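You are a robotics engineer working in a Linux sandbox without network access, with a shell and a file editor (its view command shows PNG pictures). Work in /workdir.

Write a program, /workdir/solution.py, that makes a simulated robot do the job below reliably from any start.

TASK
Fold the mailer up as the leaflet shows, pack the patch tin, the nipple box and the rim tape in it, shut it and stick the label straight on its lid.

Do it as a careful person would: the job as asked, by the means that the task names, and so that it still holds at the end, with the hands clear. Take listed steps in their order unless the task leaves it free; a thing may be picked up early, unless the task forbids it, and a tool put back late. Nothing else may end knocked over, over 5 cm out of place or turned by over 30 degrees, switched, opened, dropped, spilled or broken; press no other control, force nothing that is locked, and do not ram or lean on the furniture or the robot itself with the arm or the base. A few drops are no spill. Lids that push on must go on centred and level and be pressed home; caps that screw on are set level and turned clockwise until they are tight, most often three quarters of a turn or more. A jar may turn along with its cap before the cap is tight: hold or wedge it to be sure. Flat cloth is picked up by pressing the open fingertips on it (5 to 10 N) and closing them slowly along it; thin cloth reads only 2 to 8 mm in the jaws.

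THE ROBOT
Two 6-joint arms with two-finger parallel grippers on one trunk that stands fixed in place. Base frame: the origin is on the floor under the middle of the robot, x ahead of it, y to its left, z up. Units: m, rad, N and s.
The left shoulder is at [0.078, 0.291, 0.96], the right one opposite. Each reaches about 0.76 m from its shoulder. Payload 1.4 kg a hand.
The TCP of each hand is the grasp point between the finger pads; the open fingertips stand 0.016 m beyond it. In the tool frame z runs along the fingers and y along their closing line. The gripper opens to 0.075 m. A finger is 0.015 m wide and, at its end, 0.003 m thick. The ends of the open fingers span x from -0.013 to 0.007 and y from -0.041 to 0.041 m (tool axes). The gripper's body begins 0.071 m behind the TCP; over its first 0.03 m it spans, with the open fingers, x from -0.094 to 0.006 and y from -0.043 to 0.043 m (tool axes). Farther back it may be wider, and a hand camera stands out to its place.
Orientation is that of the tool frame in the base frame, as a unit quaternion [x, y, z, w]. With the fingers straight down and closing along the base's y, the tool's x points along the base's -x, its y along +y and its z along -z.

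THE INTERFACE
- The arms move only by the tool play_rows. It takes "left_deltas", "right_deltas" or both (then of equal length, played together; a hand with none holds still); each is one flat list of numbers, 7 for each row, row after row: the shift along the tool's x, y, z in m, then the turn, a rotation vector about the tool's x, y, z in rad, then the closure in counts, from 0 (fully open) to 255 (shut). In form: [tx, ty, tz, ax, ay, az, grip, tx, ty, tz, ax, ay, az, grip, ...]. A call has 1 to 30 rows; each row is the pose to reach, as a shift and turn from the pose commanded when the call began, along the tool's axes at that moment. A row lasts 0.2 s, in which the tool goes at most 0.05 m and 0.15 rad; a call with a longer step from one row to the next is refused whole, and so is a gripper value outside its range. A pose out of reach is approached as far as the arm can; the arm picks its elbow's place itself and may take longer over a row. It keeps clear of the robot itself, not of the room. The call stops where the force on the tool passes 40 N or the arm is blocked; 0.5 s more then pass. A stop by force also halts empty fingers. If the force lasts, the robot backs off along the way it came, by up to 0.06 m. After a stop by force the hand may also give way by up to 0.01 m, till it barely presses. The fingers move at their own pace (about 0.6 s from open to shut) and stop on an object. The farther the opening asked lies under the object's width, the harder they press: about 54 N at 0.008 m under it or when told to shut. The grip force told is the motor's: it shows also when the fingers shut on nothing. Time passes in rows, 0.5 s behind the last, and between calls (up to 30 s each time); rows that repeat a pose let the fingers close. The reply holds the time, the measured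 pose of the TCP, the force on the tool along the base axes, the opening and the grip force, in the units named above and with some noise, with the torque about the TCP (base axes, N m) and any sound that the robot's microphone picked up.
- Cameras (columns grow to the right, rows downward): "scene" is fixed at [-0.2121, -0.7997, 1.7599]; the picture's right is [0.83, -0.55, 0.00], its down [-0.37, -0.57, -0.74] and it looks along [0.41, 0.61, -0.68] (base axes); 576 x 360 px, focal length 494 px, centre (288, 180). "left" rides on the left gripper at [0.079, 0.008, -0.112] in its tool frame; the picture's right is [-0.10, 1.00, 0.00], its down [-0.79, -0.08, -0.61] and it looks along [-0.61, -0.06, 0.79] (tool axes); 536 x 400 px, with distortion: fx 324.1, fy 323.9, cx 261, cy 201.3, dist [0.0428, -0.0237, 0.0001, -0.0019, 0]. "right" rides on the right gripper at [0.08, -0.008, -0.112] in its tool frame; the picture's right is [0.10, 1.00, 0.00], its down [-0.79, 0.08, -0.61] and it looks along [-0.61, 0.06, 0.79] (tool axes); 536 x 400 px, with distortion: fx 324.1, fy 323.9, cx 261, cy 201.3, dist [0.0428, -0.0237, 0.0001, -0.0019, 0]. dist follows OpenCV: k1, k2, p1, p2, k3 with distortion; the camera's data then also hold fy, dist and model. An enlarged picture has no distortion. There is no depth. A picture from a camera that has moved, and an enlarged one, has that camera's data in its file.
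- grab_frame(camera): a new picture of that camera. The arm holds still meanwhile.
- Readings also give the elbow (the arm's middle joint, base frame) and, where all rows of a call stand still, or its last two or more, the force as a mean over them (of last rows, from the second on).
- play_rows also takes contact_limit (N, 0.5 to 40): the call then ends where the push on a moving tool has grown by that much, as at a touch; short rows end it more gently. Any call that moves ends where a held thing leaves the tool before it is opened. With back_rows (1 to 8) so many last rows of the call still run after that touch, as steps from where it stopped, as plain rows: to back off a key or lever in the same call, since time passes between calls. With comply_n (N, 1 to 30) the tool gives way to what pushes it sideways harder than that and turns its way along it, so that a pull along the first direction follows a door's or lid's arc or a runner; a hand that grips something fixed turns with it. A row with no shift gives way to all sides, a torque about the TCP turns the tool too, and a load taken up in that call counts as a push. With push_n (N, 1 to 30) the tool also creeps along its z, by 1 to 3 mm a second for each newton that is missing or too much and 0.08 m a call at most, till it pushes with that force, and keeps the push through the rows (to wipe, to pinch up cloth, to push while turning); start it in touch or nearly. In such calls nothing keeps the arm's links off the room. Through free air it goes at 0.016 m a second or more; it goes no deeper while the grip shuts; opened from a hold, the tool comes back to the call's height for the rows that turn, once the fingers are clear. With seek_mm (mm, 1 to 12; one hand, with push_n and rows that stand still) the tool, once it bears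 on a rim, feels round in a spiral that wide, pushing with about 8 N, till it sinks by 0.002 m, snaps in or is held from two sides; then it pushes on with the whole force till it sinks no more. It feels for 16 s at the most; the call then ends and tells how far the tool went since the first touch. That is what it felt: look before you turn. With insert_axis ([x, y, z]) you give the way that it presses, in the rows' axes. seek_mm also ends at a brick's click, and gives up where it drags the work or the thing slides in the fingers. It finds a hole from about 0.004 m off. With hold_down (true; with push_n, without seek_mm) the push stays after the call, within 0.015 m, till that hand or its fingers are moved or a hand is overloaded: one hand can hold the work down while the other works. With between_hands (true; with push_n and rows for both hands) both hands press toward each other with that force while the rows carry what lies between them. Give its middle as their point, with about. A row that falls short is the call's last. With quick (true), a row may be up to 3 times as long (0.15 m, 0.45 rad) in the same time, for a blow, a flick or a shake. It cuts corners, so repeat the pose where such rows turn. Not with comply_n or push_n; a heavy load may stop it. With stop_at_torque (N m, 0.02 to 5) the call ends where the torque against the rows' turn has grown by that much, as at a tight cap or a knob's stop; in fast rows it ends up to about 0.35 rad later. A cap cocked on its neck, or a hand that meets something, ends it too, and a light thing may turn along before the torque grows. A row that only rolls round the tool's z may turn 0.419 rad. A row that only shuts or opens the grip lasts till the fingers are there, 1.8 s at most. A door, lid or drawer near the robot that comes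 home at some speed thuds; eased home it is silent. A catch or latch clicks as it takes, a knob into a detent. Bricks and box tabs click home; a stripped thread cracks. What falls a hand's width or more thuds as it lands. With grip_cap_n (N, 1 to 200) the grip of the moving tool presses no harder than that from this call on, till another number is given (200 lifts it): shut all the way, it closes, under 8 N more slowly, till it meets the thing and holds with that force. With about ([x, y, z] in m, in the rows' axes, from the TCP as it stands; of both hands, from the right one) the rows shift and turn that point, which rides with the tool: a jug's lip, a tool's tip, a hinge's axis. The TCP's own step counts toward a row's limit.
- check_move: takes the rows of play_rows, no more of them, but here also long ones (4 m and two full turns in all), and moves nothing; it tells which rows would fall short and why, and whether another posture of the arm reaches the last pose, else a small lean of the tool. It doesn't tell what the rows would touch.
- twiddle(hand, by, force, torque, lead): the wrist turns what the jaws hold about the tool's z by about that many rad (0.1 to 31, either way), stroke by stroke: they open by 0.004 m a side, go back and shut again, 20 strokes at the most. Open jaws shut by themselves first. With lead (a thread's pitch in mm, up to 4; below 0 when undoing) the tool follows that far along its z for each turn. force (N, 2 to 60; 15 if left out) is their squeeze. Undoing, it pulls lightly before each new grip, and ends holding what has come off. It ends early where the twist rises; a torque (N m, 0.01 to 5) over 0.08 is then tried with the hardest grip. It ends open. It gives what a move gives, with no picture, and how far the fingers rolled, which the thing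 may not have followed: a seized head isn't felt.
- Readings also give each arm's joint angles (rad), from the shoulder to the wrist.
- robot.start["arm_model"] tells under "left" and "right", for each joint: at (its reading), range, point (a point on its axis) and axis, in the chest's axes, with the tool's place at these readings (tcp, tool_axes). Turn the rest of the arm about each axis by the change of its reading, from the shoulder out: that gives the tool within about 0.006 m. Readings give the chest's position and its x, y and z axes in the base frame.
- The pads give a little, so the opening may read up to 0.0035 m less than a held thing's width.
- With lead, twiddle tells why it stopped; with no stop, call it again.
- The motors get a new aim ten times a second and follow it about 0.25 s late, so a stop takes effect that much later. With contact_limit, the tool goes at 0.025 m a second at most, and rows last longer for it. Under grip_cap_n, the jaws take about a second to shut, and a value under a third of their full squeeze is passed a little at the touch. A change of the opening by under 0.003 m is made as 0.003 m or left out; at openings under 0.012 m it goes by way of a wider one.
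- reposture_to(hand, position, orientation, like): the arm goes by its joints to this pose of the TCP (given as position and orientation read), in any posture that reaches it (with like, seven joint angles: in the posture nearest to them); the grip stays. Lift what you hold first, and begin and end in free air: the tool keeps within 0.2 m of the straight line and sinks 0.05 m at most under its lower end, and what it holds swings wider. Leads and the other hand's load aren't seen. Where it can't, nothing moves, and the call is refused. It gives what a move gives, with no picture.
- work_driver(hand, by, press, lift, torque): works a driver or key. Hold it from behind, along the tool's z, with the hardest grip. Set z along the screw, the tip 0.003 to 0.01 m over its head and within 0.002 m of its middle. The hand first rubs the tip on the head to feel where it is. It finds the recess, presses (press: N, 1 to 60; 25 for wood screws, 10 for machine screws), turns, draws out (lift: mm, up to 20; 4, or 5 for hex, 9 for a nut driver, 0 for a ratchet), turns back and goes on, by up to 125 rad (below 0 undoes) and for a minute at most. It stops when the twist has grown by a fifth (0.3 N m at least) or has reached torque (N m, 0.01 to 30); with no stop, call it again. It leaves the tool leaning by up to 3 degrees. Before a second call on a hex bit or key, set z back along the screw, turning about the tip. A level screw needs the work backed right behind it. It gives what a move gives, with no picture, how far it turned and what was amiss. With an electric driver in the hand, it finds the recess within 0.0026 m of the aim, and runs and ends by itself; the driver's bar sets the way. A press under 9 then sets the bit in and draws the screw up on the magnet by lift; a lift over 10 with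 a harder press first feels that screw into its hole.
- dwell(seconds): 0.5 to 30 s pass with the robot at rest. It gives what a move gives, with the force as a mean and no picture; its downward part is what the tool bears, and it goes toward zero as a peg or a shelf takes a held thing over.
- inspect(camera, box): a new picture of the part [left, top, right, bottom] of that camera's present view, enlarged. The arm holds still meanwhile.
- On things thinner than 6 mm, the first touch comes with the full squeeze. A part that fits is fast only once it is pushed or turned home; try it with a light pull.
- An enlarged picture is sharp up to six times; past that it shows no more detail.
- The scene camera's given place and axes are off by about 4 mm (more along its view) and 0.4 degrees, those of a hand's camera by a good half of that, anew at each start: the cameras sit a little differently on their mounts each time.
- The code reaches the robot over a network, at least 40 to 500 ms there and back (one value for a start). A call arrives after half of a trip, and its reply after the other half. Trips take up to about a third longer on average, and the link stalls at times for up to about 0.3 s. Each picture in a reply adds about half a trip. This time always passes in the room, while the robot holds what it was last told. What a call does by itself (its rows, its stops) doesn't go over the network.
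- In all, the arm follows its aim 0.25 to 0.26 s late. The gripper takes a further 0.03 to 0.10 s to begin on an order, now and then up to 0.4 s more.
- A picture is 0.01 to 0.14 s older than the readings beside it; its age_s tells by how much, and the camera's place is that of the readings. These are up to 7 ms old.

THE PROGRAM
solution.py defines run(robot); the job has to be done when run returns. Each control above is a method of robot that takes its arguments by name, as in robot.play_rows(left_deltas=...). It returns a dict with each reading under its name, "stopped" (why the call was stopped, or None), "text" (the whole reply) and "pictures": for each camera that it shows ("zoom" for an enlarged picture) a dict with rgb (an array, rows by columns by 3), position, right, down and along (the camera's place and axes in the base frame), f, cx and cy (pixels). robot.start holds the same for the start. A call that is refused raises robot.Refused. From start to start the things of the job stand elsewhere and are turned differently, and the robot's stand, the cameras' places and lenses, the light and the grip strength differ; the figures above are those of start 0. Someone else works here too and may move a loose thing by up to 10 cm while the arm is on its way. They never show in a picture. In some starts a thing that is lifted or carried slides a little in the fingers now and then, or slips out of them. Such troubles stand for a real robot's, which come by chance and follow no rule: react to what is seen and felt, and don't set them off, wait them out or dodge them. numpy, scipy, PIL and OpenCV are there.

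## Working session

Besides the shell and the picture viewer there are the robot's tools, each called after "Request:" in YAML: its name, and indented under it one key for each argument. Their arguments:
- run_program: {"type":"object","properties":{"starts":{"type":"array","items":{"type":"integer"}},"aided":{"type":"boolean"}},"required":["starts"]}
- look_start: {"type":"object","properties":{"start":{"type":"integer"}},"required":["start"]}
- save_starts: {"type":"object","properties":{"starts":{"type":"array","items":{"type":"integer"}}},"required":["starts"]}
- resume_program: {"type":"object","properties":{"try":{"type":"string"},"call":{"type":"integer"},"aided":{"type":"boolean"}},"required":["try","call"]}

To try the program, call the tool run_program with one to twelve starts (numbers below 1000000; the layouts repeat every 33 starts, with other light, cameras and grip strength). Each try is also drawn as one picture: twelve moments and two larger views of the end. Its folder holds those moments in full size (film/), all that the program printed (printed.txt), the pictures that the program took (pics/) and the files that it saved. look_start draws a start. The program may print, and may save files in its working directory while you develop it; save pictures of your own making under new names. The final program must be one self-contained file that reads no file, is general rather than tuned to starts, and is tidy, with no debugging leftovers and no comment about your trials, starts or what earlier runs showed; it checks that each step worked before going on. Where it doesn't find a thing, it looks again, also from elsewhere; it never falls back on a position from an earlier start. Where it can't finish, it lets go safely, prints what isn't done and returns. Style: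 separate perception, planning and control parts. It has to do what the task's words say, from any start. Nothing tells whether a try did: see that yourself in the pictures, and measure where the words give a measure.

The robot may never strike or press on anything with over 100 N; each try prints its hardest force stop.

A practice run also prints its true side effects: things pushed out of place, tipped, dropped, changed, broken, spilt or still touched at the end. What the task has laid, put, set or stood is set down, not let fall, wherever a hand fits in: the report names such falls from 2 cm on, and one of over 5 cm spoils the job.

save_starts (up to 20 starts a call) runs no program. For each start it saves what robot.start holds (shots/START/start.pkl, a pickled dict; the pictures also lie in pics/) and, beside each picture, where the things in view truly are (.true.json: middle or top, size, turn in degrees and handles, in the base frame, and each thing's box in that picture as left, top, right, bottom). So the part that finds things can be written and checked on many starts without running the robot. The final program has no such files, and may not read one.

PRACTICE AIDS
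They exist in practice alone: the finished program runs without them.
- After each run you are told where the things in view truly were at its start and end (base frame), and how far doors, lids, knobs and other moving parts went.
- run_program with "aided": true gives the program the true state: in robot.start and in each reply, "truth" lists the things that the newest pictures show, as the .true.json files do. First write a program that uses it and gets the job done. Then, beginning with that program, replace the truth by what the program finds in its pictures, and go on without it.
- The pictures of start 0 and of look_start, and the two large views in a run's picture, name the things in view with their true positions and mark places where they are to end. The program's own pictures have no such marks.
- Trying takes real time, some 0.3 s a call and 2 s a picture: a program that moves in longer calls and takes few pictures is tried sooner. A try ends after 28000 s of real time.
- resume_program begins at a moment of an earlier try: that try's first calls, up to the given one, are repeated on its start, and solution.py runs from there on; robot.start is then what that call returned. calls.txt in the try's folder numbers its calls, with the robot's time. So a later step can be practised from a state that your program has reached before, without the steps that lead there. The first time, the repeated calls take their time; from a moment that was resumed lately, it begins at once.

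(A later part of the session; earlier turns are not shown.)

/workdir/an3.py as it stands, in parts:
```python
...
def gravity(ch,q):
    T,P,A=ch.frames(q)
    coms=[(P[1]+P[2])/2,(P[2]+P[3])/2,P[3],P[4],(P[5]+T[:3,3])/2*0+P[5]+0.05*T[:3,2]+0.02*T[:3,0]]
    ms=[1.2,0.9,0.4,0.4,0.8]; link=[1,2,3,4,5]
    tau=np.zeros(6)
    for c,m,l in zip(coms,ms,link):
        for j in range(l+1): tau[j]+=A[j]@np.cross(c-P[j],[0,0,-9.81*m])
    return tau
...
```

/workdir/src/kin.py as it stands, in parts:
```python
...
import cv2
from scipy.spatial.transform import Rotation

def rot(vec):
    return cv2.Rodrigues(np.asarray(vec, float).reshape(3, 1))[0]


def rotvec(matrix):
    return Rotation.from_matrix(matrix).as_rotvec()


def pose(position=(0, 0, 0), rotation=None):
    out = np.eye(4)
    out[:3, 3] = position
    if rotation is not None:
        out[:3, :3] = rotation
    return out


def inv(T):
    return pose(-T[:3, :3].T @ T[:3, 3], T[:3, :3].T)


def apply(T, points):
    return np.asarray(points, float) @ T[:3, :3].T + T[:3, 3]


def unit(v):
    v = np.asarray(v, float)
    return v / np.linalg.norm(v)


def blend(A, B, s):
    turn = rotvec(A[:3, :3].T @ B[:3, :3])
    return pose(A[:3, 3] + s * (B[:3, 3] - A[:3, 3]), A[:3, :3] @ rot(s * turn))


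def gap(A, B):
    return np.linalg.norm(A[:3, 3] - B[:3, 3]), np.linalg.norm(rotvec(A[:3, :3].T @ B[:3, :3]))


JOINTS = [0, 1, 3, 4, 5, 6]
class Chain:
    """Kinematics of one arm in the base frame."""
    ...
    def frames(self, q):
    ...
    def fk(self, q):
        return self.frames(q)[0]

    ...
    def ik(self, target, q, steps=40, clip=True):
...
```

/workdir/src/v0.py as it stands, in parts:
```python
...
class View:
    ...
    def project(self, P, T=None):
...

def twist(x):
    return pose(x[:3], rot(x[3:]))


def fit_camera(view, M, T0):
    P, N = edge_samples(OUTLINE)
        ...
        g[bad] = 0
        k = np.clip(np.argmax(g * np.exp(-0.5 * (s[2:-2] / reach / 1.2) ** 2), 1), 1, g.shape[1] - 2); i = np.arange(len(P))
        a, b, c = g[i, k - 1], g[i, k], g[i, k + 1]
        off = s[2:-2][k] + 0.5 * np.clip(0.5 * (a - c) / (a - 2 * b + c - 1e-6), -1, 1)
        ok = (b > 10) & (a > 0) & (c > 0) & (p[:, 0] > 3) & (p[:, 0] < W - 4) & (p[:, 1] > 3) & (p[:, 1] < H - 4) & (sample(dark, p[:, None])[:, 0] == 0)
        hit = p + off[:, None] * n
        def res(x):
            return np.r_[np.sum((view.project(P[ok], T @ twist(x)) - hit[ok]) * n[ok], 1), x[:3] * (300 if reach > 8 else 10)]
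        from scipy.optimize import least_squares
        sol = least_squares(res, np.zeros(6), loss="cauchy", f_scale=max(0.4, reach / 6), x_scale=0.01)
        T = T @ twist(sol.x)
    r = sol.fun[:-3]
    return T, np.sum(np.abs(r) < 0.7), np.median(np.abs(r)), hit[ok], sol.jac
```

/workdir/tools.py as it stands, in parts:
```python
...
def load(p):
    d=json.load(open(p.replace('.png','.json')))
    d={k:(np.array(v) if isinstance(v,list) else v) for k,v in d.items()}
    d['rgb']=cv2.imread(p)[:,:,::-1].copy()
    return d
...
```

View /workdir/v/a.png

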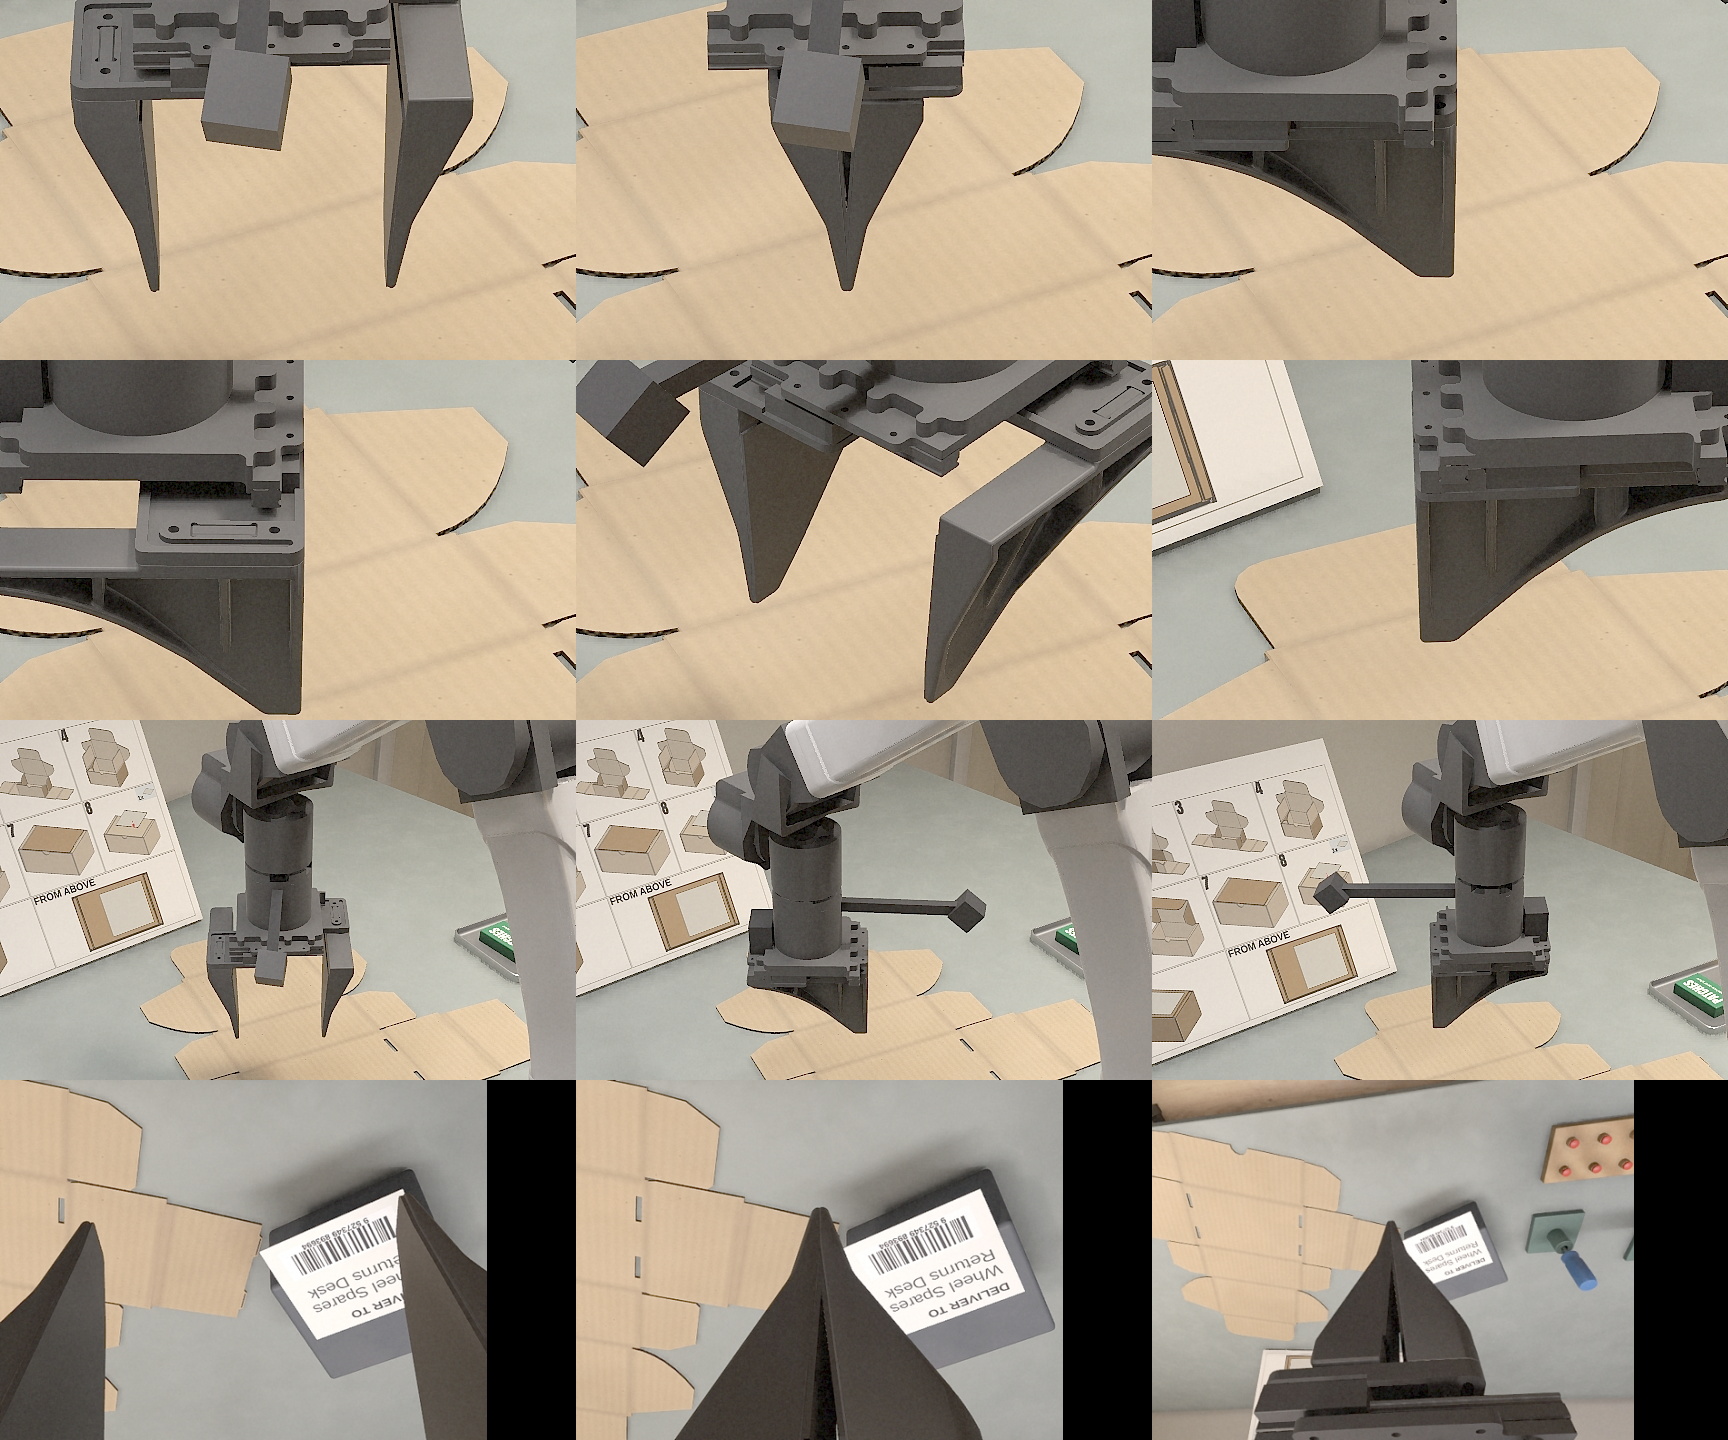

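```bash
cd /workdir; cat > an4.py <<'EOF'
import pickle,sys
exec(open('src/kin.py').read()); exec(open('src/v0.py').read())
np.set_printoptions(precision=1,suppress=True,linewidth=220)
exec('def gravity'+open('an3.py').read().split('def gravity')[1].split('for run in')[0])
runs=['runs/005_start3','runs/005_start7','runs/006_start1','runs/006_start9','runs/006_start11']
A=[]
for run in runs:
    D=pickle.load(open(run+'/cal.pkl','rb')); s=D['start']
    chest=pose(s["chest position"],np.array(s["chest axes"]).T)
    ch={h:Chain(s["arm_model"][h],chest) for h in ("left","right")}
    F=pickle.load(open(run+'/fit.pkl','rb'))
    for h in ch:
        prev=pose([0.25,0.42 if h=='left' else -0.42,1.02],np.diag([-1,1,-1.])); E=[]
        for e in [e for e in F if e['h']==h]:
            e['q']=ch[h].ik(e['Tr'],e['q'])[0]; e['tau']=gravity(ch[h],e['q'])
            e['dir']=np.sign(e['q']-ch[h].ik(blend(prev,e['cmd'],0.85),e['q'])[0]); prev=e['cmd']
            e['ch']=ch[h]
            if e['n']<55: continue
            C=np.linalg.inv(e['J'].T@e['J']/0.25**2/6)+np.diag([0.0002**2]*3+[0.001**2]*3)
            e['W']=np.linalg.cholesky(np.linalg.inv(C)).T
            E.append(e)
        A.append((run,h,E))
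pickle.dump([(r,h,[{k:v for k,v in e.items() if k!='ch'} for e in E],E[0]['ch'].__dict__) for r,h,E in A],open('calall.pkl','wb'))
# linear model in camera-frame twist
def cols(e):
    T,P,Ax=e['ch'].frames(e['q']); Tc=e['Tc0']; R=Tc[:3,:3]; p=Tc[:3,3]
    Jq=np.vstack([R.T@np.cross(Ax,p-P).T,R.T@Ax.T])
    Jb=np.vstack([R.T,np.zeros((3,3))])
    Jr=np.vstack([R.T@np.cross(np.eye(3),p-P[0]).T,R.T])
    Jl=np.vstack([R.T@np.stack([unit(P[2]-P[1]),unit(P[3]-P[2]),T[:3,2]],1),np.zeros((3,3))])
    return dict(off=Jq,mount=np.eye(6),base=Jb,brot=Jr[:,:2],grav=Jq*e['tau'],dir=Jq*e['dir'],scale=Jq*(e['q']-[0.6,0.5,1.8,0.8,1.57,0]),link=Jl,sgn=Jq*np.tanh(e['tau']/0.05))
SIG=dict(off=0.06,mount=np.array([.004]*3+[.004]*3),base=0.01,brot=0.02,grav=0.03,dir=0.01,scale=0.02,link=0.005,sgn=0.01)
def fit(own,shared,show=False):
    c0=cols(A[0][2][0]); no=sum(c0[k].shape[1] for k in own); ns=sum(c0[k].shape[1] for k in shared)
    n=no*len(A)+ns; x=np.zeros(n)
    sig=np.concatenate([np.ones(c0[k].shape[1])*SIG[k] for k in list(own)*len(A)+list(shared)])
    for it in range(3):
        rows=[];y=[];tcp=[]
        for i,(run,h,E) in enumerate(A):
            for e in E:
                c=cols(e); M=np.zeros((6,n)); M[:,i*no:(i+1)*no]=np.hstack([c[k] for k in own])
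                if ns: M[:,-ns:]=np.hstack([c[k] for k in shared])
                off=x[i*no:i*no+6]; x0=x.copy(); x0[i*no:i*no+6]=0
                Tm=e['ch'].fk(e['q']+off)@inv(e['Tr'])@e['Tc0']@twist(M@x0)
                d=inv(Tm)@e['Tc']; v=np.r_[d[:3,3],rotvec(d[:3,:3])]
                w=1/np.sqrt(1+np.sum((e['W']@v)**2)/30) if it else 1
                rows.append(w*e['W']@M); y.append(w*e['W']@v); K=inv(e['Tc0'])@e['Tr']; tcp.append((Tm@K)[:3,3]-(e['Tc']@K)[:3,3])
        M=np.vstack(rows+[np.diag(1/sig)]); yy=np.r_[np.concatenate(y),-x/sig]
        x=x+np.linalg.lstsq(M,yy,rcond=None)[0]
    print(own,shared,'chi2/6n %.2f'%np.mean(np.concatenate(y)**2),'tcp mad',np.median(np.abs(tcp),0)*1.48e3,'shared',x[n-ns:]*1e3)
    if show:
        for i,(run,h,E) in enumerate(A): print(run[-7:],h[0],x[i*no:(i+1)*no]*1e3)
if __name__=='__main__':
  fit(('off','mount'),())
  fit(('off','mount','base'),())
  fit(('off','mount','base'),('grav',))
  fit(('off','mount','base'),('grav','dir'),True)
  fit(('off','mount'),('base','grav','dir'))
  fit(('off','mount','base','brot'),('grav','dir'))
  fit(('off','mount','base','link'),('grav','dir'))
  fit(('off','mount','base','scale'),('grav','dir'))
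  fit(('off','mount','base'),('grav','dir','sgn'))
  fit(('off','mount','base'),('grav','dir','scale'))
  fit(('off','mount','base','grav','dir'),())
EOF
time python3 an4.py
```

```text
('off', 'mount') () chi2/6n 2.99 tcp mad [1.2 1.5 1.5] shared []
('off', 'mount', 'base') () chi2/6n 2.53 tcp mad [0.9 1.1 1.3] shared []
('off', 'mount', 'base') ('grav',) chi2/6n 2.30 tcp mad [0.9 1.1 1.1] shared [0.  0.9 1.6 8.6 6.3 7.9]
('off', 'mount', 'base') ('grav', 'dir') chi2/6n 2.25 tcp mad [0.8 1.  1.2] shared [-0.   0.8  1.5  8.7  5.4  2.6 -1.  -0.4 -0.2 -0.1 -0.2 -0.3]
_start3 l [ 17.2 -13.8  20.2  -0.7  66.5 -37.3   3.7  -0.2   2.6  -1.1   2.6   1.6   6.9  -7.5   2.6]
_start3 r [ -8.  -19.4  12.9  41.9 -10.5 -43.5  -1.7   0.9   2.3  -0.4  -5.5  -4.4  13.8   3.4  -3.5]
_start7 l [-13.2  -1.3  -2.2  39.4 -20.6   0.5   3.2   1.5   4.5   0.5   7.1   4.9  11.   -1.   -0.3]
_start7 r [-19.7 -15.8   8.4  29.7 -33.  -68.1  -3.5   1.    1.9   0.4  -8.   -6.    7.2   3.9  -4.8]
_start1 l [-12.7 -28.4  22.2 -16.9 -39.2 -49.4  -2.8   1.1   3.7  -0.7   0.3   0.8   2.8   0.7  -1.8]
_start1 r [-12.5  -0.1  -1.1 -14.9 -17.9 -40.7   0.5  -0.3  -0.2  -1.7  -0.1  -0.3  -2.5   1.3   2.5]
_start9 l [ -4.5 -11.8   2.   33.8  12.7  11.3   3.4   1.2   5.1   3.7   2.7   1.4   7.8  -0.9  -0.9]
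_start9 r [-4.7  3.6  1.3 -2.2  1.6 17.2  1.   1.3  2.8 -0.2  2.3  1.6  3.6 -0.1  4.6]
start11 l [ -7.2 -10.4   5.4  11.8  -4.8 -13.8   0.4   0.1   1.8   3.    4.    3.4   5.2  -2.5  -3.2]
start11 r [ -3.6 -14.1   6.6 -22.8   9.    9.9   0.7   2.9   1.3  -1.   -3.3  -2.5  -3.    2.8   0.2]
('off', 'mount') ('base', 'grav', 'dir') chi2/6n 2.58 tcp mad [1.  1.2 1.2] shared [ 3.8 -0.4  1.9 -0.   0.1  3.1  7.5  6.3  4.1 -1.2 -0.2  0.1 -0.1  0.1 -0.7]
('off', 'mount', 'base', 'brot') ('grav', 'dir') chi2/6n 1.47 tcp mad [0.6 0.8 0.7] shared [-0.   0.7  0.9 10.3 12.6 -6.9 -1.1 -0.7 -0.3 -0.3 -0.5 -0.7]
('off', 'mount', 'base', 'link') ('grav', 'dir') chi2/6n 2.10 tcp mad [0.7 0.9 1.3] shared [ 0.   0.9  0.4  9.9  3.4  3.7 -0.9 -0.3  0.2  0.1 -0.3 -0.4]
('off', 'mount', 'base', 'scale') ('grav', 'dir') chi2/6n 2.02 tcp mad [0.8 0.9 1.1] shared [ -0.    1.6  -0.3   9.5  27.3 -14.4  -0.9  -0.2   0.2   0.3  -0.2  -0.4]
('off', 'mount', 'base') ('grav', 'dir', 'sgn') chi2/6n 2.20 tcp mad [0.9 1.  1.1] shared [  0.    0.8   1.4   5.3   0.5 -20.9  -1.   -0.4  -0.2  -0.1  -0.2  -0.3  -0.   -2.4   1.5   1.7   1.7   1.8]
('off', 'mount', 'base') ('grav', 'dir', 'scale') chi2/6n 2.09 tcp mad [0.8 0.9 1.2] shared [ -0.    1.7  -0.4   9.2  31.9 -17.2  -1.   -0.2   0.2   0.2  -0.2  -0.2  -1.3 -11.8  -9.5  -7.   18.2  -0.7]
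('off', 'mount', 'base', 'grav', 'dir') () chi2/6n 1.98 tcp mad [0.7 0.9 1. ] shared []
real	0m2.782s
user	0m4.626s
sys	0m0.203s
```

```bash
cd /workdir; python3 - <<'EOF'
s=open('an4.py').read().split("if __name__")[0]
s=s.replace("    return dict(off=Jq,","""    def tilt(j):
        a=Ax[j]; b=unit(np.cross(a,Ax[j-1] if abs(a@Ax[j-1])<0.9 else P[j]-P[j-1])); B=np.stack([b,np.cross(a,b)])
        return np.vstack([R.T@np.cross(B,p-P[j]).T,R.T@B.T])
    return dict(t1=tilt(1),t2=tilt(2),t3=tilt(3),t4=tilt(4),t5=tilt(5),ecc=np.hstack([Jq*np.sin(e['q']),Jq*np.cos(e['q'])]),off=Jq,""").replace("SIG=dict(","SIG=dict(t1=.02,t2=.02,t3=.02,t4=.02,t5=.02,ecc=.01,")
exec(s)
fit(('off','mount','base','brot'),('grav','dir'),True)
fit(('off','mount','brot'),('grav','dir'),True)
for k in ('t1','t2','t3','t4','t5','link','scale','ecc','grav','dir'):
    fit(('off','mount','base','brot',k),('grav','dir'))
fit(('off','mount','base','brot'),('grav','dir','sgn'))
fit(('off','mount','base','brot'),('grav','dir','scale'))
fit(('off','mount','base','brot'),('grav','dir','link'))
EOF
```

```text
('off', 'mount', 'base', 'brot') ('grav', 'dir') chi2/6n 1.47 tcp mad [0.6 0.8 0.7] shared [-0.   0.7  0.9 10.3 12.6 -6.9 -1.1 -0.7 -0.3 -0.3 -0.5 -0.7]
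_start3 l [ 20.4  14.3  14.1   1.1  60.9 -32.1   3.6  -0.2   2.4   1.3  -0.2  -0.5   7.   -5.3   1.5  -4.4 -25. ]
_start3 r [ -5.3   5.8   4.8  45.2 -15.3 -41.5  -2.    0.6   2.3  -0.7  -1.5  -1.1  13.1   1.8  -4.7   1.8 -23. ]
_start7 l [ -5.7   0.7   8.7  36.3 -29.6   8.4   3.7   2.3   3.5   3.7   1.9   0.9  14.3   0.3  -1.9   9.5 -16.8]
_start7 r [-12.    7.8   5.   23.1 -43.  -58.9  -3.6   0.4   2.5   1.5  -2.3  -1.6   8.5  -0.   -0.7  -5.9 -21.4]
_start1 l [-10.3  -9.4  17.1 -16.2 -42.1 -47.2  -2.6   0.9   3.8   0.5  -1.2  -0.3   2.    1.5  -1.5   0.8 -14.3]
_start1 r [ -6.8   1.4   8.1 -17.5 -28.  -32.5   0.2   0.1  -0.8   1.    3.    2.2   0.7   0.6   1.7  -6.5 -16.4]
_start9 l [  1.5   5.9   1.6  34.3   6.1  19.4   3.1   1.6   4.5   6.7   0.7  -0.1   9.4   0.9  -2.2  -1.6 -20.4]
_start9 r [ -1.5  11.4   7.4  -2.6  -7.9  20.2   0.8   1.5   2.5   2.    4.2   3.3   5.1  -0.2   3.   -4.6 -19.3]
start11 l [ -2.    6.1   4.5  10.2 -14.9 -10.5   1.3  -0.9   2.7   3.4  -0.5  -0.3   6.   -0.5  -2.2   3.  -21.4]
start11 r [ -0.4  12.    6.1 -28.1  -2.7  13.    0.9   3.1   0.7   2.4  -0.4  -0.4  -2.5   1.5   0.2  -1.2 -24.8]
('off', 'mount', 'brot') ('grav', 'dir') chi2/6n 2.24 tcp mad [0.9 1.2 1.2] shared [  0.   -0.2   1.3  10.4  10.1 -14.6  -1.6  -0.6   0.   -0.4  -0.4  -1. ]
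_start3 l [ 21.6  48.6 -25.6  16.4  59.1 -30.8   4.    0.9   3.6   3.1  -1.2  -1.4  -6.4 -32.1]
_start3 r [-19.3  51.3 -36.4  49.6 -14.3 -56.2  -4.7   0.5   5.8  -0.   -3.4  -2.4   7.  -26.5]
_start7 l [-23.7  39.8 -39.6  54.2 -25.  -10.7   4.7   1.4   9.    4.3   6.5   4.3  -2.4 -17.2]
_start7 r [-22.3  34.9 -18.7  26.6 -40.4 -69.6  -4.3   2.    4.3   5.8  -4.   -2.9  -0.7 -22.1]
_start1 l [-14.7   4.4  11.1 -18.1 -41.  -51.1  -2.4   1.2   4.2   1.1  -1.3  -0.5   0.9 -14.4]
_start1 r [ -7.1  15.4  -2.2 -13.  -28.4 -32.5   0.2   0.6  -1.6   1.3   2.7   2.   -5.7 -17.9]
_start9 l [-12.2  29.4 -26.2  40.6   9.7   6.    4.    2.4   6.8   9.8   3.4   1.9  -3.5 -16.3]
_start9 r [-10.   41.5 -19.6  11.4 -10.   11.7   0.7   2.2   2.    3.9   2.4   1.8   2.8 -29.7]
start11 l [-10.4  23.2 -20.5  18.6 -14.1 -18.6   1.8  -1.3   4.5   5.4   1.2   0.9   5.5 -16.4]
start11 r [  6.9  16.5  12.  -33.2  -3.   20.8   0.8   2.9   0.1   1.1   0.6   0.3  -0.4 -25.6]
('off', 'mount', 'base', 'brot', 't1') ('grav', 'dir') chi2/6n 1.44 tcp mad [0.7 0.9 0.6] shared [ 0.   0.7  0.7 10.3 12.5 -8.9 -1.1 -0.8 -0.3 -0.3 -0.5 -0.6]
('off', 'mount', 'base', 'brot', 't2') ('grav', 'dir') chi2/6n 1.44 tcp mad [0.7 0.8 0.7] shared [ 0.   0.7  0.9 10.2 12.7 -6.2 -1.1 -0.7 -0.3 -0.3 -0.6 -0.7]
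('off', 'mount', 'base', 'brot', 't3') ('grav', 'dir') chi2/6n 1.42 tcp mad [0.7 0.8 0.6] shared [-0.   0.8  0.8 10.7 13.1 -9.8 -1.  -0.7 -0.3 -0.4 -0.6 -0.6]
('off', 'mount', 'base', 'brot', 't4') ('grav', 'dir') chi2/6n 1.43 tcp mad [0.7 0.8 0.6] shared [-0.   0.6  1.3 10.1 12.1 -8.6 -1.  -0.7 -0.3 -0.3 -0.5 -0.7]
('off', 'mount', 'base', 'brot', 't5') ('grav', 'dir') chi2/6n 1.43 tcp mad [0.7 0.8 0.6] shared [ 0.   0.8  0.8 10.4 13.3 -1.5 -1.1 -0.7 -0.3 -0.3 -0.5 -0.5]
('off', 'mount', 'base', 'brot', 'link') ('grav', 'dir') chi2/6n 1.31 tcp mad [0.6 0.7 0.6] shared [-0.   0.8  0.2 10.7  9.4 -2.3 -1.  -0.6 -0.1 -0.3 -0.5 -0.6]
('off', 'mount', 'base', 'brot', 'scale') ('grav', 'dir') chi2/6n 1.28 tcp mad [0.6 0.7 0.7] shared [-0.   0.8 -1.  11.6 19.7 -6.8 -1.1 -0.5  0.  -0.1 -0.5 -0.7]
('off', 'mount', 'base', 'brot', 'ecc') ('grav', 'dir') chi2/6n 1.21 tcp mad [0.6 0.7 0.7] shared [-0.   0.5 -0.8 11.3 14.4 -4.7 -1.1 -0.5  0.  -0.  -0.6 -0.7]
('off', 'mount', 'base', 'brot', 'grav') ('grav', 'dir') chi2/6n 1.41 tcp mad [0.7 0.8 0.6] shared [ 0.   0.7  0.8 10.7 12.3 -5.4 -1.  -0.8 -0.3 -0.2 -0.5 -0.6]
('off', 'mount', 'base', 'brot', 'dir') ('grav', 'dir') chi2/6n 1.35 tcp mad [0.6 0.8 0.6] shared [-0.   0.6  0.9 10.4 11.7 -4.1 -1.  -0.7 -0.6 -0.5 -0.7 -0.6]
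('off', 'mount', 'base', 'brot') ('grav', 'dir', 'sgn') chi2/6n 1.39 tcp mad [0.6 0.8 0.6] shared [ -0.    0.6   0.9   6.2   9.3 -12.9  -1.   -0.6  -0.3  -0.4  -0.5  -0.7  -0.    1.2   1.5   1.9   1.1   0.5]
('off', 'mount', 'base', 'brot') ('grav', 'dir', 'scale') chi2/6n 1.35 tcp mad [0.7 0.8 0.6] shared [-0.   0.6 -0.5 10.5 20.7 -6.3 -1.1 -0.5  0.  -0.2 -0.5 -0.7  0.8 -4.9 -8.8 -5.   6.5  0.2]
('off', 'mount', 'base', 'brot') ('grav', 'dir', 'link') chi2/6n 1.34 tcp mad [0.6 0.8 0.6] shared [-0.   0.8  0.2 10.6  9.6 -2.3 -1.  -0.5 -0.  -0.2 -0.5 -0.6 -2.2 -1.9 -0.5]
```

```bash
cd /workdir
cat > src/arm.py <<'EOF'


def twist(x):
    return pose(x[:3], rot(x[3:]))


def untwist(T):
    return np.r_[T[:3, 3], rotvec(T[:3, :3])]


def tool_axes(fingers, back):
    """Tool orientation with its z along `fingers` and its x (the camera's side) toward `back`."""
    z = unit(fingers)
    x = unit(np.asarray(back, float) - z * np.dot(back, z))
    return np.stack([x, np.cross(z, x), z], 1)


# Errors of an arm: joint zeros, camera mount (shift, turn), foot shift, foot tilt.
ERROR_MEAN = np.array([-2, 5, 8, 5, -5, -8, 0, 1, 2, 2, 0, 0, 6, 0, 0, 0, -20]) / 1000
ERROR_SPREAD = np.array([15, 10, 8, 35, 40, 40, 2.7, 2.2, 2.5, 4, 4, 4, 6, 3, 3, 6, 5]) / 1000
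FLEX = np.array([0, 0.7, 0.9, 10.3, 12.6, 0]) / 1000
MASSES = np.array([1.2, 0.9, 0.4, 0.4, 0.8])


class Arm:
    """One arm: what it was told, what it reads, and where its hand truly is."""

    def __init__(self, side, start):
        self.side = side
        self.sign = 1 if side == "left" else -1
        self.chain = Chain(start["arm_model"][side], pose(start["chest position"], np.array(start["chest axes"]).T))
        self.errors = ERROR_MEAN.copy()
        self.read(start)
        self.aim_q = self.q.copy()
        self.grip = 0
        self.mount = None

    def read(self, reply):
        reading = pose(reply[self.side + "_position"], Rotation.from_quat(reply[self.side + "_orientation"]).as_matrix())
        self.q = self.chain.ik(reading, np.array(reply[self.side + "_joint angles"])[JOINTS], clip=False)[0]
        self.force = np.array(reply[self.side + "_wrist_force"])
        self.width = reply[self.side + "_grip_width"]

    def bend(self, q, errors):
        """What the links' angles have beyond the motors' readings."""
        T, points, axes = self.chain.frames(q)
        centres = np.array([(points[1] + points[2]) / 2, (points[2] + points[3]) / 2, points[3], points[4],
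                            points[5] + 0.05 * T[:3, 2] + 0.02 * T[:3, 0]])
        weight = np.cumsum(MASSES[::-1])[::-1]
        arm = np.cumsum((centres * MASSES[:, None])[::-1], 0)[::-1] - weight[:, None] * points[1:]
        torque = -9.81 * (axes[1:, 0] * arm[:, 1] - axes[1:, 1] * arm[:, 0])
        return errors[:6] + FLEX * np.r_[0, torque]

    def foot(self, errors):
        R, p = rot([errors[15], errors[16], 0]), self.chain.points[0]
        return pose(p - R @ p + errors[12:15], R)

    def true(self, q, errors=None):
        errors = self.errors if errors is None else errors
        return self.foot(errors) @ self.chain.fk(q + self.bend(q, errors))

    def camera(self, q, errors=None):
        errors = self.errors if errors is None else errors
        return self.true(q, errors) @ self.mount @ twist(errors[6:12])

    def solve(self, target, seed):
        """Motor angles that put the hand truly at the target, and by how much that misses."""
        goal, q = inv(self.foot(self.errors)) @ target, seed
        for _ in range(2):
            bend = self.bend(q, self.errors)
            q, miss = self.chain.ik(goal, q + bend, clip=False)
            q = q - bend
        q_in = np.clip(q, self.chain.limits[:, 0] + 0.02, self.chain.limits[:, 1] - 0.02)
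        return q_in, miss + 0.2 * np.abs(q - q_in).max()

    @property
    def at(self):
        return self.true(self.q)

    @property
    def aim(self):
        return self.true(self.aim_q)


class Trouble(Exception):
    """A step did not work out."""


def line(A, B, speed=0.12, spin=0.55):
    distance, angle = gap(A, B)
    n = int(max(1, np.ceil(distance / (0.2 * speed)), np.ceil(angle / (0.2 * spin))))
    return [blend(A, B, (i + 1) / n) for i in range(n)]


class Rig:
    """Moves both arms along paths of true hand poses."""

    def __init__(self, robot):
        self.robot = robot
        self.left, self.right = self.arms = [Arm(side, robot.start) for side in ("left", "right")]
        for arm in self.arms:
            if arm.side in robot.start["pictures"]:
                arm.mount = inv(arm.chain.fk(arm.q)) @ View(robot.start["pictures"][arm.side]).T
        self.reply = robot.start

    def other(self, arm):
        return self.right if arm is self.left else self.left

    def take(self, reply):
        self.reply = reply
        for arm in self.arms:
            arm.read(reply)
        return reply

    def joints_for(self, arm, path):
        out, q = [], arm.aim_q
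        for T in path:
            q, miss = arm.solve(T, q)
            if miss > 0.003:
                raise Trouble(f"the {arm.side} hand cannot reach {np.round(T[:3, 3], 3)}")
            out.append(q)
        return out

    def play_joints(self, tracks, grips=None, **options):
        """Plays joint tracks together; returns why it stopped, or None."""
        count = max(len(track) for track in tracks.values())
        for first in range(0, count, 30):
            rows, last = {}, {}
            for arm, track in tracks.items():
                back, rows[arm.side + "_deltas"] = inv(arm.chain.fk(arm.aim_q)), []
                wanted = np.atleast_1d((grips or {}).get(arm, arm.grip))
                for i in range(first, min(count, first + 30)):
                    last[arm] = track[min(i, len(track) - 1)]
                    arm.grip = float(wanted[min(i, len(wanted) - 1)])
                    rows[arm.side + "_deltas"] += [*untwist(back @ arm.chain.fk(last[arm])).tolist(), arm.grip]
            stopped = self.take(self.robot.play_rows(**rows, **options))["stopped"]
            for arm in tracks:
                arm.aim_q = arm.q.copy() if stopped else last[arm]
            if stopped:
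                return stopped
        return None

    def play(self, paths, grips=None, **options):
        return self.play_joints({arm: self.joints_for(arm, path) for arm, path in paths.items()}, grips, **options)

    def move(self, arm, *stations, speed=0.12, spin=0.55, grip=None, **options):
        path, here = [], arm.aim
        for station in stations:
            path += line(here, station, speed, spin)
            here = station
        return self.play({arm: path}, None if grip is None else {arm: grip}, **options)

    def set_grip(self, arm, grip, **options):
        return self.play_joints({arm: [arm.aim_q]}, {arm: grip}, **options)

    def look(self, arm):
        view = View(self.robot.grab_frame(camera=arm.side)["pictures"][arm.side])
        view.q = arm.chain.ik(view.T @ inv(arm.mount), arm.q, clip=False)[0]
        view.T = arm.camera(view.q)
        return view
EOF
python3 - <<'EOF'
s=open('/workdir/src/v0.py').read()
s=s.replace('''def twist(x):
    return pose(x[:3], rot(x[3:]))


''','').replace("        from scipy.optimize import least_squares\n","")
s+='''

def sight_blank(view, M, wide):
    """The camera's pose in the blank's frame, and the weight of that measurement."""
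    best = None
    for ax, ay in [(a, b) for a in (-0.05, 0, 0.05) for b in (-0.05, 0, 0.05)] if wide else [(0, 0)]:
        fit = fit_camera(view, M, view.T @ twist(np.array([0, 0, 0, ax, ay, 0])))
        if best is None or fit[1] > best[1]:
            best = fit
    T, count, _, _, J = best
    if count < 55:
        return None
    C = np.linalg.inv(J.T @ J / 0.25 ** 2 / 6) + np.diag([0.0003 ** 2] * 3 + [0.0012 ** 2] * 3)
    return inv(M) @ T, np.linalg.cholesky(np.linalg.inv(C)).T


def flat(x, y, yaw, z=0.733):
    return pose([x, y, z], rot([0, 0, yaw]))


def adjust(arms, sightings, M):
    """Fits the arms' errors and the blank's place to all sightings."""
    n = len(ERROR_MEAN)
    def residuals(x):
        B = flat(*x[-3:])
        out = [(x[i * n:(i + 1) * n] - ERROR_MEAN) / ERROR_SPREAD for i in range(2)]
        for arm, q, seen, weight in sightings:
            i = arms.index(arm)
            out.append(weight @ untwist(inv(B @ seen) @ arm.camera(q, x[i * n:(i + 1) * n])))
        return np.concatenate(out)
    x = np.r_[arms[0].errors, arms[1].errors, M[:2, 3], np.arctan2(M[1, 0], M[0, 0])]
    fit = least_squares(residuals, x, x_scale=0.01, loss="soft_l1", f_scale=2.5, max_nfev=12)
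    for i, arm in enumerate(arms):
        arm.errors = fit.x[i * n:(i + 1) * n]
    return flat(*fit.x[-3:]), np.sqrt(np.mean(fit.fun ** 2))
'''
open('/workdir/src/v1.py','w').write(s)
s=open('/workdir/src/kin.py').read().replace("from scipy.spatial","from scipy.optimize import least_squares\nfrom scipy.spatial")
open('/workdir/src/kin.py','w').write(s)
EOF
cat > src/dev.py <<'EOF'


import pickle, os
np.set_printoptions(precision=1, suppress=True, linewidth=200)
class Spy:
    def __init__(self, robot):
        self._r = robot; self.start = robot.start; self.Refused = robot.Refused; self.n = 0; self.truth = {}
        self._note(robot.start)
    def _note(self, r):
        for t in r.get("truth", []) or []: self.truth[t["name"]] = t
        self.last = r.get("truth", [])
    def __getattr__(self, name):
        def call(**kw):
            r = getattr(self._r, name)(**kw); self.n += 1; self._note(r)
            if r.get("stopped") and name != "check_move": print(f"  [{self.n}] stopped:", r["stopped"])
            for k in r:
                if "sound" in k or "heard" in k or "short" in k: print(f"  [{self.n}]", k, r[k])
            return r
        return call
def short(n): return "".join(w[0] for w in n.replace("mailer ", "").split()).upper()
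def angles(robot):
    return " ".join(f"{short(t['name'])}={t['now']:.0f}" for t in sorted(robot.last, key=lambda t: t["name"]) if "now" in t and abs(t["now"]) > 0.4) + "".join(f" | M={t['centre']} yaw {t['yaw']} tilt {t['tilt']}" for t in robot.last if t["name"] == "mailer")
def shot(rig, tag, at=None, w=0.3):
    robot = rig.robot
    if not hasattr(rig, "scene"):
        rig.scene = View(robot.grab_frame(camera="scene")["pictures"]["scene"])
    v = rig.scene; at = np.asarray(rig.M[:3, 3] + [0, 0, 0.04] if at is None else at)
    p = v.project(at); s = max(12, w * v.f[0] / np.linalg.norm(at - v.T[:3, 3]))
    r = robot.inspect(camera="scene", box=[int(max(0, p[0] - s)), int(max(0, p[1] - s * .62)), int(min(576, p[0] + s)), int(min(360, p[1] + s * .62))])
    rig.nshot = getattr(rig, "nshot", 0) + 1
    cv2.imwrite(f"s{rig.nshot:02d}_{tag}.png", r["pictures"]["zoom"]["rgb"][:, :, ::-1])
    print(f"[{robot.n}] {tag}:", angles(robot))
def state(rig, arm, tag=""):
    Mi = inv(rig.M); tip = lambda T: apply(Mi @ T, [0, 0, 0.016]) * 1e3
    print(f"  [{rig.robot.n}] {tag} {arm.side[0]} tip", tip(arm.at), "aim-at", tip(arm.aim) - tip(arm.at), "F", Mi[:3, :3] @ arm.force, "w %.1f" % (arm.width * 1e3))
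def save(rig, name):
    d = dict(M=rig.M, scene=getattr(rig, "scene", None) and rig.scene.__dict__, n=rig.robot.n, arms=[a.__dict__ | {"chain": a.chain.__dict__} for a in rig.arms])
    pickle.dump(d, open(name + ".pkl", "wb")); print("SAVED", name, "after call", rig.robot.n)
def restore(robot, path):
    d = pickle.load(open(path, "rb")); rig = Rig.__new__(Rig); rig.robot = robot; rig.M = d["M"]; robot.n = d["n"]; rig.arms = []
    for a in d["arms"]:
        arm = Arm.__new__(Arm); arm.__dict__ = a; c = Chain.__new__(Chain); c.__dict__ = a["chain"]; arm.chain = c; rig.arms.append(arm)
    rig.left, rig.right = rig.arms
    if d["scene"]: rig.scene = View.__new__(View); rig.scene.__dict__ = d["scene"]
    return rig
def park_pose(arm): return pose([0.27, 0.36 * arm.sign, 0.98], tool_axes([0, 0, -1], [-1, 0, 0]))
def jmove(rig, arm, T, grip=None):
    q, miss = arm.solve(T, arm.aim_q)
    assert miss < 0.002, miss
    n = int(np.ceil(max(np.abs(q - arm.aim_q).max() / 0.1, gap(T, arm.aim)[0] / 0.035, gap(T, arm.aim)[1] / 0.12, 1)))
    return rig.play_joints({arm: [arm.aim_q + (q - arm.aim_q) * (i + 1) / n for i in range(n)]}, None if grip is None else {arm: grip})
def calibrate(rig, M):
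    rig.play({a: line(a.aim, park_pose(a), 0.2) for a in rig.arms})
    seen = []
    for arm in rig.arms:
        n = 0
        for az, lean, roll, dist, off in ((0.0, 0.15, 0, 0.36, 0.05), (-0.9, 0.3, 0.3, 0.30, 0.04), (0.9, 0.3, -0.3, 0.30, 0.04), (0.9, -0.1, 0.3, 0.3, 0.03), (0, -0.15, 0, 0.27, 0.0), (-0.9, -0.1, -0.3, 0.3, 0.03), (-0.3, 0.45, -0.3, 0.28, 0.05)):
            d = M[:3, 3] - arm.chain.points[0]; base = np.arctan2(d[1], d[0])
            R = rot([0, 0, base]) @ rot([roll, 0, 0]) @ rot([0, 0, az]) @ rot([0, lean, 0]) @ tool_axes([0, 0, -1], [-1, 0, 0])
            sight = R @ unit([-0.52, 0, 0.85])
            T = pose(M[:3, 3] + M[:3, 1] * off - sight * dist - R @ [0.08, 0, -0.112], R)
            if arm.solve(T, arm.aim_q)[1] > 0.001 or T[2, 3] < 0.79 or T[0, 3] < 0.2: print("skip", arm.side, az, lean, T[:3, 3] * 1e3); continue
            jmove(rig, arm, T); v = rig.look(arm); s = sight_blank(v, M, n < 2)
            if s is None: print("no sight"); continue
            seen.append((arm, v.q, *s)); n += 1
            if n <= 2: M, rms = adjust(rig.arms, seen, M)
        jmove(rig, arm, park_pose(arm))
    M, rms = adjust(rig.arms, seen, M)
    print("calibrated", len(seen), "rms %.2f" % rms, M[:3, 3] * 1e3, np.degrees(np.arctan2(M[1, 0], M[0, 0])), *[a.errors * 1e3 for a in rig.arms], sep="\n ")
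    return M
def tipat(M, p, fingers=(0, 0, -1), back=(0, -1, 0), point=(0, 0, 0.016)):
    R = tool_axes(fingers, back)
    return M @ pose(np.asarray(p) / 1000 - R @ point, R)
EOF
cat > src/e1.py <<'EOF'

def run(robot):
    robot = Spy(robot); rig = Rig(robot)
    m = robot.truth["mailer"]
    rig.M = M = calibrate(rig, flat(*m["centre"][:2], np.radians(m["yaw"])))
    shot(rig, "cal")
    save(rig, "cal")
    L, R = rig.left, rig.right
    for arm, p, back in ((L, (-20, 0), (-0.7, -0.7, 0)), (R, (262, 0), (0, -1, 0))):
        jmove(rig, arm, tipat(M, (*p, 60), back=back), 255)
        for z in (12, 4, 2, 0, -2, -4, -6, -10):
            rig.move(arm, tipat(M, (*p, z - (3 if arm is R else 0)), back=back), speed=0.05); state(rig, arm, f"z={z}")
        rig.take(robot.dwell(seconds=3)); state(rig, arm, "dwell")
        rig.move(arm, tipat(M, (*p, 10), back=back), speed=0.05); state(rig, arm, "up")
        rig.move(arm, tipat(M, (*p, -10), back=back), speed=0.01, contact_limit=3); state(rig, arm, "touch")
        print(rig.reply["text"][:200])
        rig.move(arm, tipat(M, (*p, 10), back=back), speed=0.05); state(rig, arm, "up")
EOF
cat > b.sh <<'EOF'
#!/bin/bash
cat src/kin.py src/arm.py src/v1.py src/dev.py "$@" > solution.py; python3 -m py_compile solution.py
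EOF
chmod +x b.sh; ./b.sh src/e1.py
```

```text
(no output)
```

Request:
run_program:
  starts: [3]
  aided: true

```text
start 3: the program ran to its end; ended at 76 s after 43 calls; force stops 0; side effects: none; picture: runs/007_start3/film.png
truly, at the start (base frame, m): mailer middle [0.408, 0.012, 0.731], turned -91.0 degrees; patch tin middle [0.557, -0.332, 0.742], turned 161.0 degrees; mailer inside top [0.412, 0.012, 0.733], turned -91.0 degrees; nipple box middle [0.583, -0.265, 0.742], turned 152.0 degrees; rim tape middle [0.616, -0.198, 0.742], turned 157.0 degrees; label middle [0.422, 0.416, 0.805], turned -115.0 degrees; mailer left front ear middle [0.318, 0.123, 0.731], turned to -0.0 degrees (shut 90.0, open 0.0); mailer left outer wall middle [0.409, 0.137, 0.731], turned to -0.0 degrees (shut 90.0, open 0.0); mailer front wall middle [0.315, 0.013, 0.731], turned to 0.0 degrees (shut 90.0, open 0.0); mailer left wall top middle [0.41, 0.177, 0.731], turned to 0.0 degrees (shut 90.0, open 0.0); mailer left inner wall middle [0.41, 0.216, 0.731], turned to 0.0 degrees (shut 90.0, open 0.0); mailer left back ear middle [0.501, 0.121, 0.731], turned to 0.0 degrees (shut 90.0, open 0.0); mailer right front ear middle [0.315, -0.097, 0.731], turned to -0.0 degrees (shut 90.0, open 0.0); mailer back wall middle [0.501, 0.011, 0.731], turned to -0.0 degrees (shut 90.0, open 0.0); mailer right outer wall middle [0.406, -0.113, 0.731], turned to -0.0 degrees (shut 90.0, open 0.0); mailer left lid wing middle [0.593, 0.114, 0.731], turned to 0.0 degrees (shut 90.0, open 0.0)
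truly, at the end (base frame, m): mailer middle [0.408, 0.012, 0.731], turned -91.0 degrees; patch tin middle [0.557, -0.332, 0.742], turned 161.0 degrees; mailer inside top [0.412, 0.012, 0.733], turned -91.0 degrees; nipple box middle [0.583, -0.265, 0.742], turned 152.0 degrees; rim tape middle [0.616, -0.198, 0.742], turned 157.0 degrees; label middle [0.422, 0.416, 0.805], turned -115.0 degrees; mailer right inner wall middle [0.405, -0.192, 0.731], turned to 0.0 degrees (shut 90.0, open 0.0); mailer front wall middle [0.315, 0.013, 0.732], turned to 0.0 degrees (shut 90.0, open 0.0); mailer back wall middle [0.501, 0.011, 0.731], turned to -0.0 degrees (shut 90.0, open 0.0); mailer right wall top middle [0.406, -0.153, 0.731], turned to 0.0 degrees (shut 90.0, open 0.0); mailer left outer wall middle [0.409, 0.137, 0.732], turned to 0.0 degrees (shut 90.0, open 0.0); mailer left front ear middle [0.318, 0.123, 0.732], turned to -0.0 degrees (shut 90.0, open 0.0); mailer left back ear middle [0.501, 0.121, 0.732], turned to 0.0 degrees (shut 90.0, open 0.0); mailer right outer wall middle [0.406, -0.113, 0.731], turned to -0.0 degrees (shut 90.0, open 0.0); mailer left wall top middle [0.41, 0.177, 0.732], turned to -0.0 degrees (shut 90.0, open 0.0); mailer right front ear middle [0.315, -0.097, 0.732], turned to -0.0 degrees (shut 90.0, open 0.0)
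truly, parts that move: mailer left front ear turns from 90 (shut) to 0 (open) degrees: -0 at the start, -0 to -0 on the way, -0 at the end; mailer left outer wall turns from 90 (shut) to 0 (open) degrees: -0 at the start, -0 to -0 on the way, 0 at the end; mailer front wall turns from 90 (shut) to 0 (open) degrees: 0 at the start, 0 to 0 on the way, 0 at the end; mailer left wall top turns from 90 (shut) to 0 (open) degrees: 0 at the start, 0 to 0 on the way, -0 at the end; mailer left inner wall turns from 90 (shut) to 0 (open) degrees: 0 at the start, 0 to 0 on the way, -0 at the end; mailer left back ear turns from 90 (shut) to 0 (open) degrees: 0 at the start, 0 to 0 on the way, 0 at the end; mailer right front ear turns from 90 (shut) to 0 (open) degrees: -0 at the start, -0 to -0 on the way, -0 at the end; mailer back wall turns from 90 (shut) to 0 (open) degrees: -0 at the start, -0 to -0 on the way, -0 at the end
 F [-0.7 -1.1  1.6] w 0.0
  [23] z=-2 l tip [-20.7  -0.5  -1.1] aim-at [ 0.7  0.5 -0.9] F [-2.9 -4.3  1.1] w 0.0
  [24] z=-4 l tip [-20.5  -0.6  -1.6] aim-at [ 0.5  0.6 -2.4] F [1.5 1.9 2.9] w 0.0
  [25] z=-6 l tip [-20.4  -0.8  -2.4] aim-at [ 0.4  0.8 -3.6] F [-1.4 -3.3  4.1] w 0.0
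  [26] z=-10 l tip [-20.5  -0.9  -3.3] aim-at [ 0.5  0.9 -6.7] F [-1.7 -2.9 10.1] w 0.0
  [27] dwell l tip [-20.5  -0.9  -3.2] aim-at [ 0.5  0.9 -6.8] F [-1.1 -2.1  9.9] w 0.0
  [28] up l tip [-20.4  -0.3   9.9] aim-at [0.4 0.3 0.1] F [ 1.1  1.5 -1. ] w 0.0
  [29] stopped: stopped in row 4 (left hand): the force on the tool changed by as much as was asked; the commanded pose now lies on the row's line, as far along as the tool got
  [29] touch l tip [-19.7   0.1   7.1] aim-at [0. 0. 0.] F [ 0.5 -0.6  0.3] w 0.0
time: 55.9
left_position: [0.4052, 0.029, 0.7576]
left_orientation: [0.363, 0.931, -0.036, -0.001]
left_wrist_force: [-0.6, -0.5, 0.3]
left_wrist_torque: [0.01, -0.06, 0.0]
left_grip_width: 0.0
left_g
  [30] up l tip [-19.5  -0.1   9.4] aim-at [-0.5  0.1  0.6] F [ 1.8  1.8 -1.1] w 0.0
  [32] z=12 r tip [262.6  -0.4   7.7] aim-at [-0.6  0.4  1.3] F [-0.4 -0.   0.1] w 0.0
  [33] z=4 r tip [262.2  -0.1  -0.7] aim-at [-0.2  0.1  1.7] F [-0.2  1.2  0.1] w 0.0
  [34] z=2 r tip [263.1   0.1  -2. ] aim-at [-1.1 -0.1  1. ] F [-0.1  2.2  5.2] w 0.0
  [35] z=0 r tip [262.8  -0.1  -2.4] aim-at [-0.8  0.1 -0.6] F [ 0.  -1.5  6. ] w 0.0
  [36] z=-2 r tip [262.7  -0.2  -3.2] aim-at [-0.7  0.2 -1.8] F [ 0.1 -1.3 11. ] w 0.0
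  [37] z=-4 r tip [263.   -0.5  -3.5] aim-at [-1.   0.5 -3.5] F [-0.7 -0.3 15.5] w 0.0
  [38] z=-6 r tip [262.6  -0.7  -3.7] aim-at [-0.6  0.8 -5.3] F [ 0.1 -0.5 18. ] w 0.0
  [39] z=-10 r tip [263.   -0.7  -4.5] aim-at [-1.   0.7 -8.5] F [-0.2 -0.2 24.6] w 0.0
  [40] dwell r tip [263.1  -0.8  -4.5] aim-at [-1.1  0.8 -8.5] F [-0.2 -0.6 23.5] w 0.0
  [41] up r tip [262.4  -0.6   7.1] aim-at [-0.4  0.6  2.9] F [-0.7  2.4 -0.9] w 0.0
  [42] stopped: stopped in row 2 (right hand): the force on the tool changed by as much as was asked; the commanded pose now lies on the row's line, as far along as the tool got
  [42] touch r tip [262.2  -0.5   6.8] aim-at [0. 0. 0.] F [-0.1 -0.3 -1.3] w 0.0
time: 74.8
left_position: [0.405, 0.0287, 0.7596]
left_orientation: [0.363, 0.931, -0.036, 0.0]
left_wrist_force: [0.5, -1.1, -0.5]
left_wrist_torque: [0.0, 0.0, -0.03]
left_grip_width: 0.0
left_grasp
  [43] up r tip [262.1   0.2   8.7] aim-at [-0.1 -0.2  1.3] F [ 0.6 -1.7 -0.3] w 0.0
```

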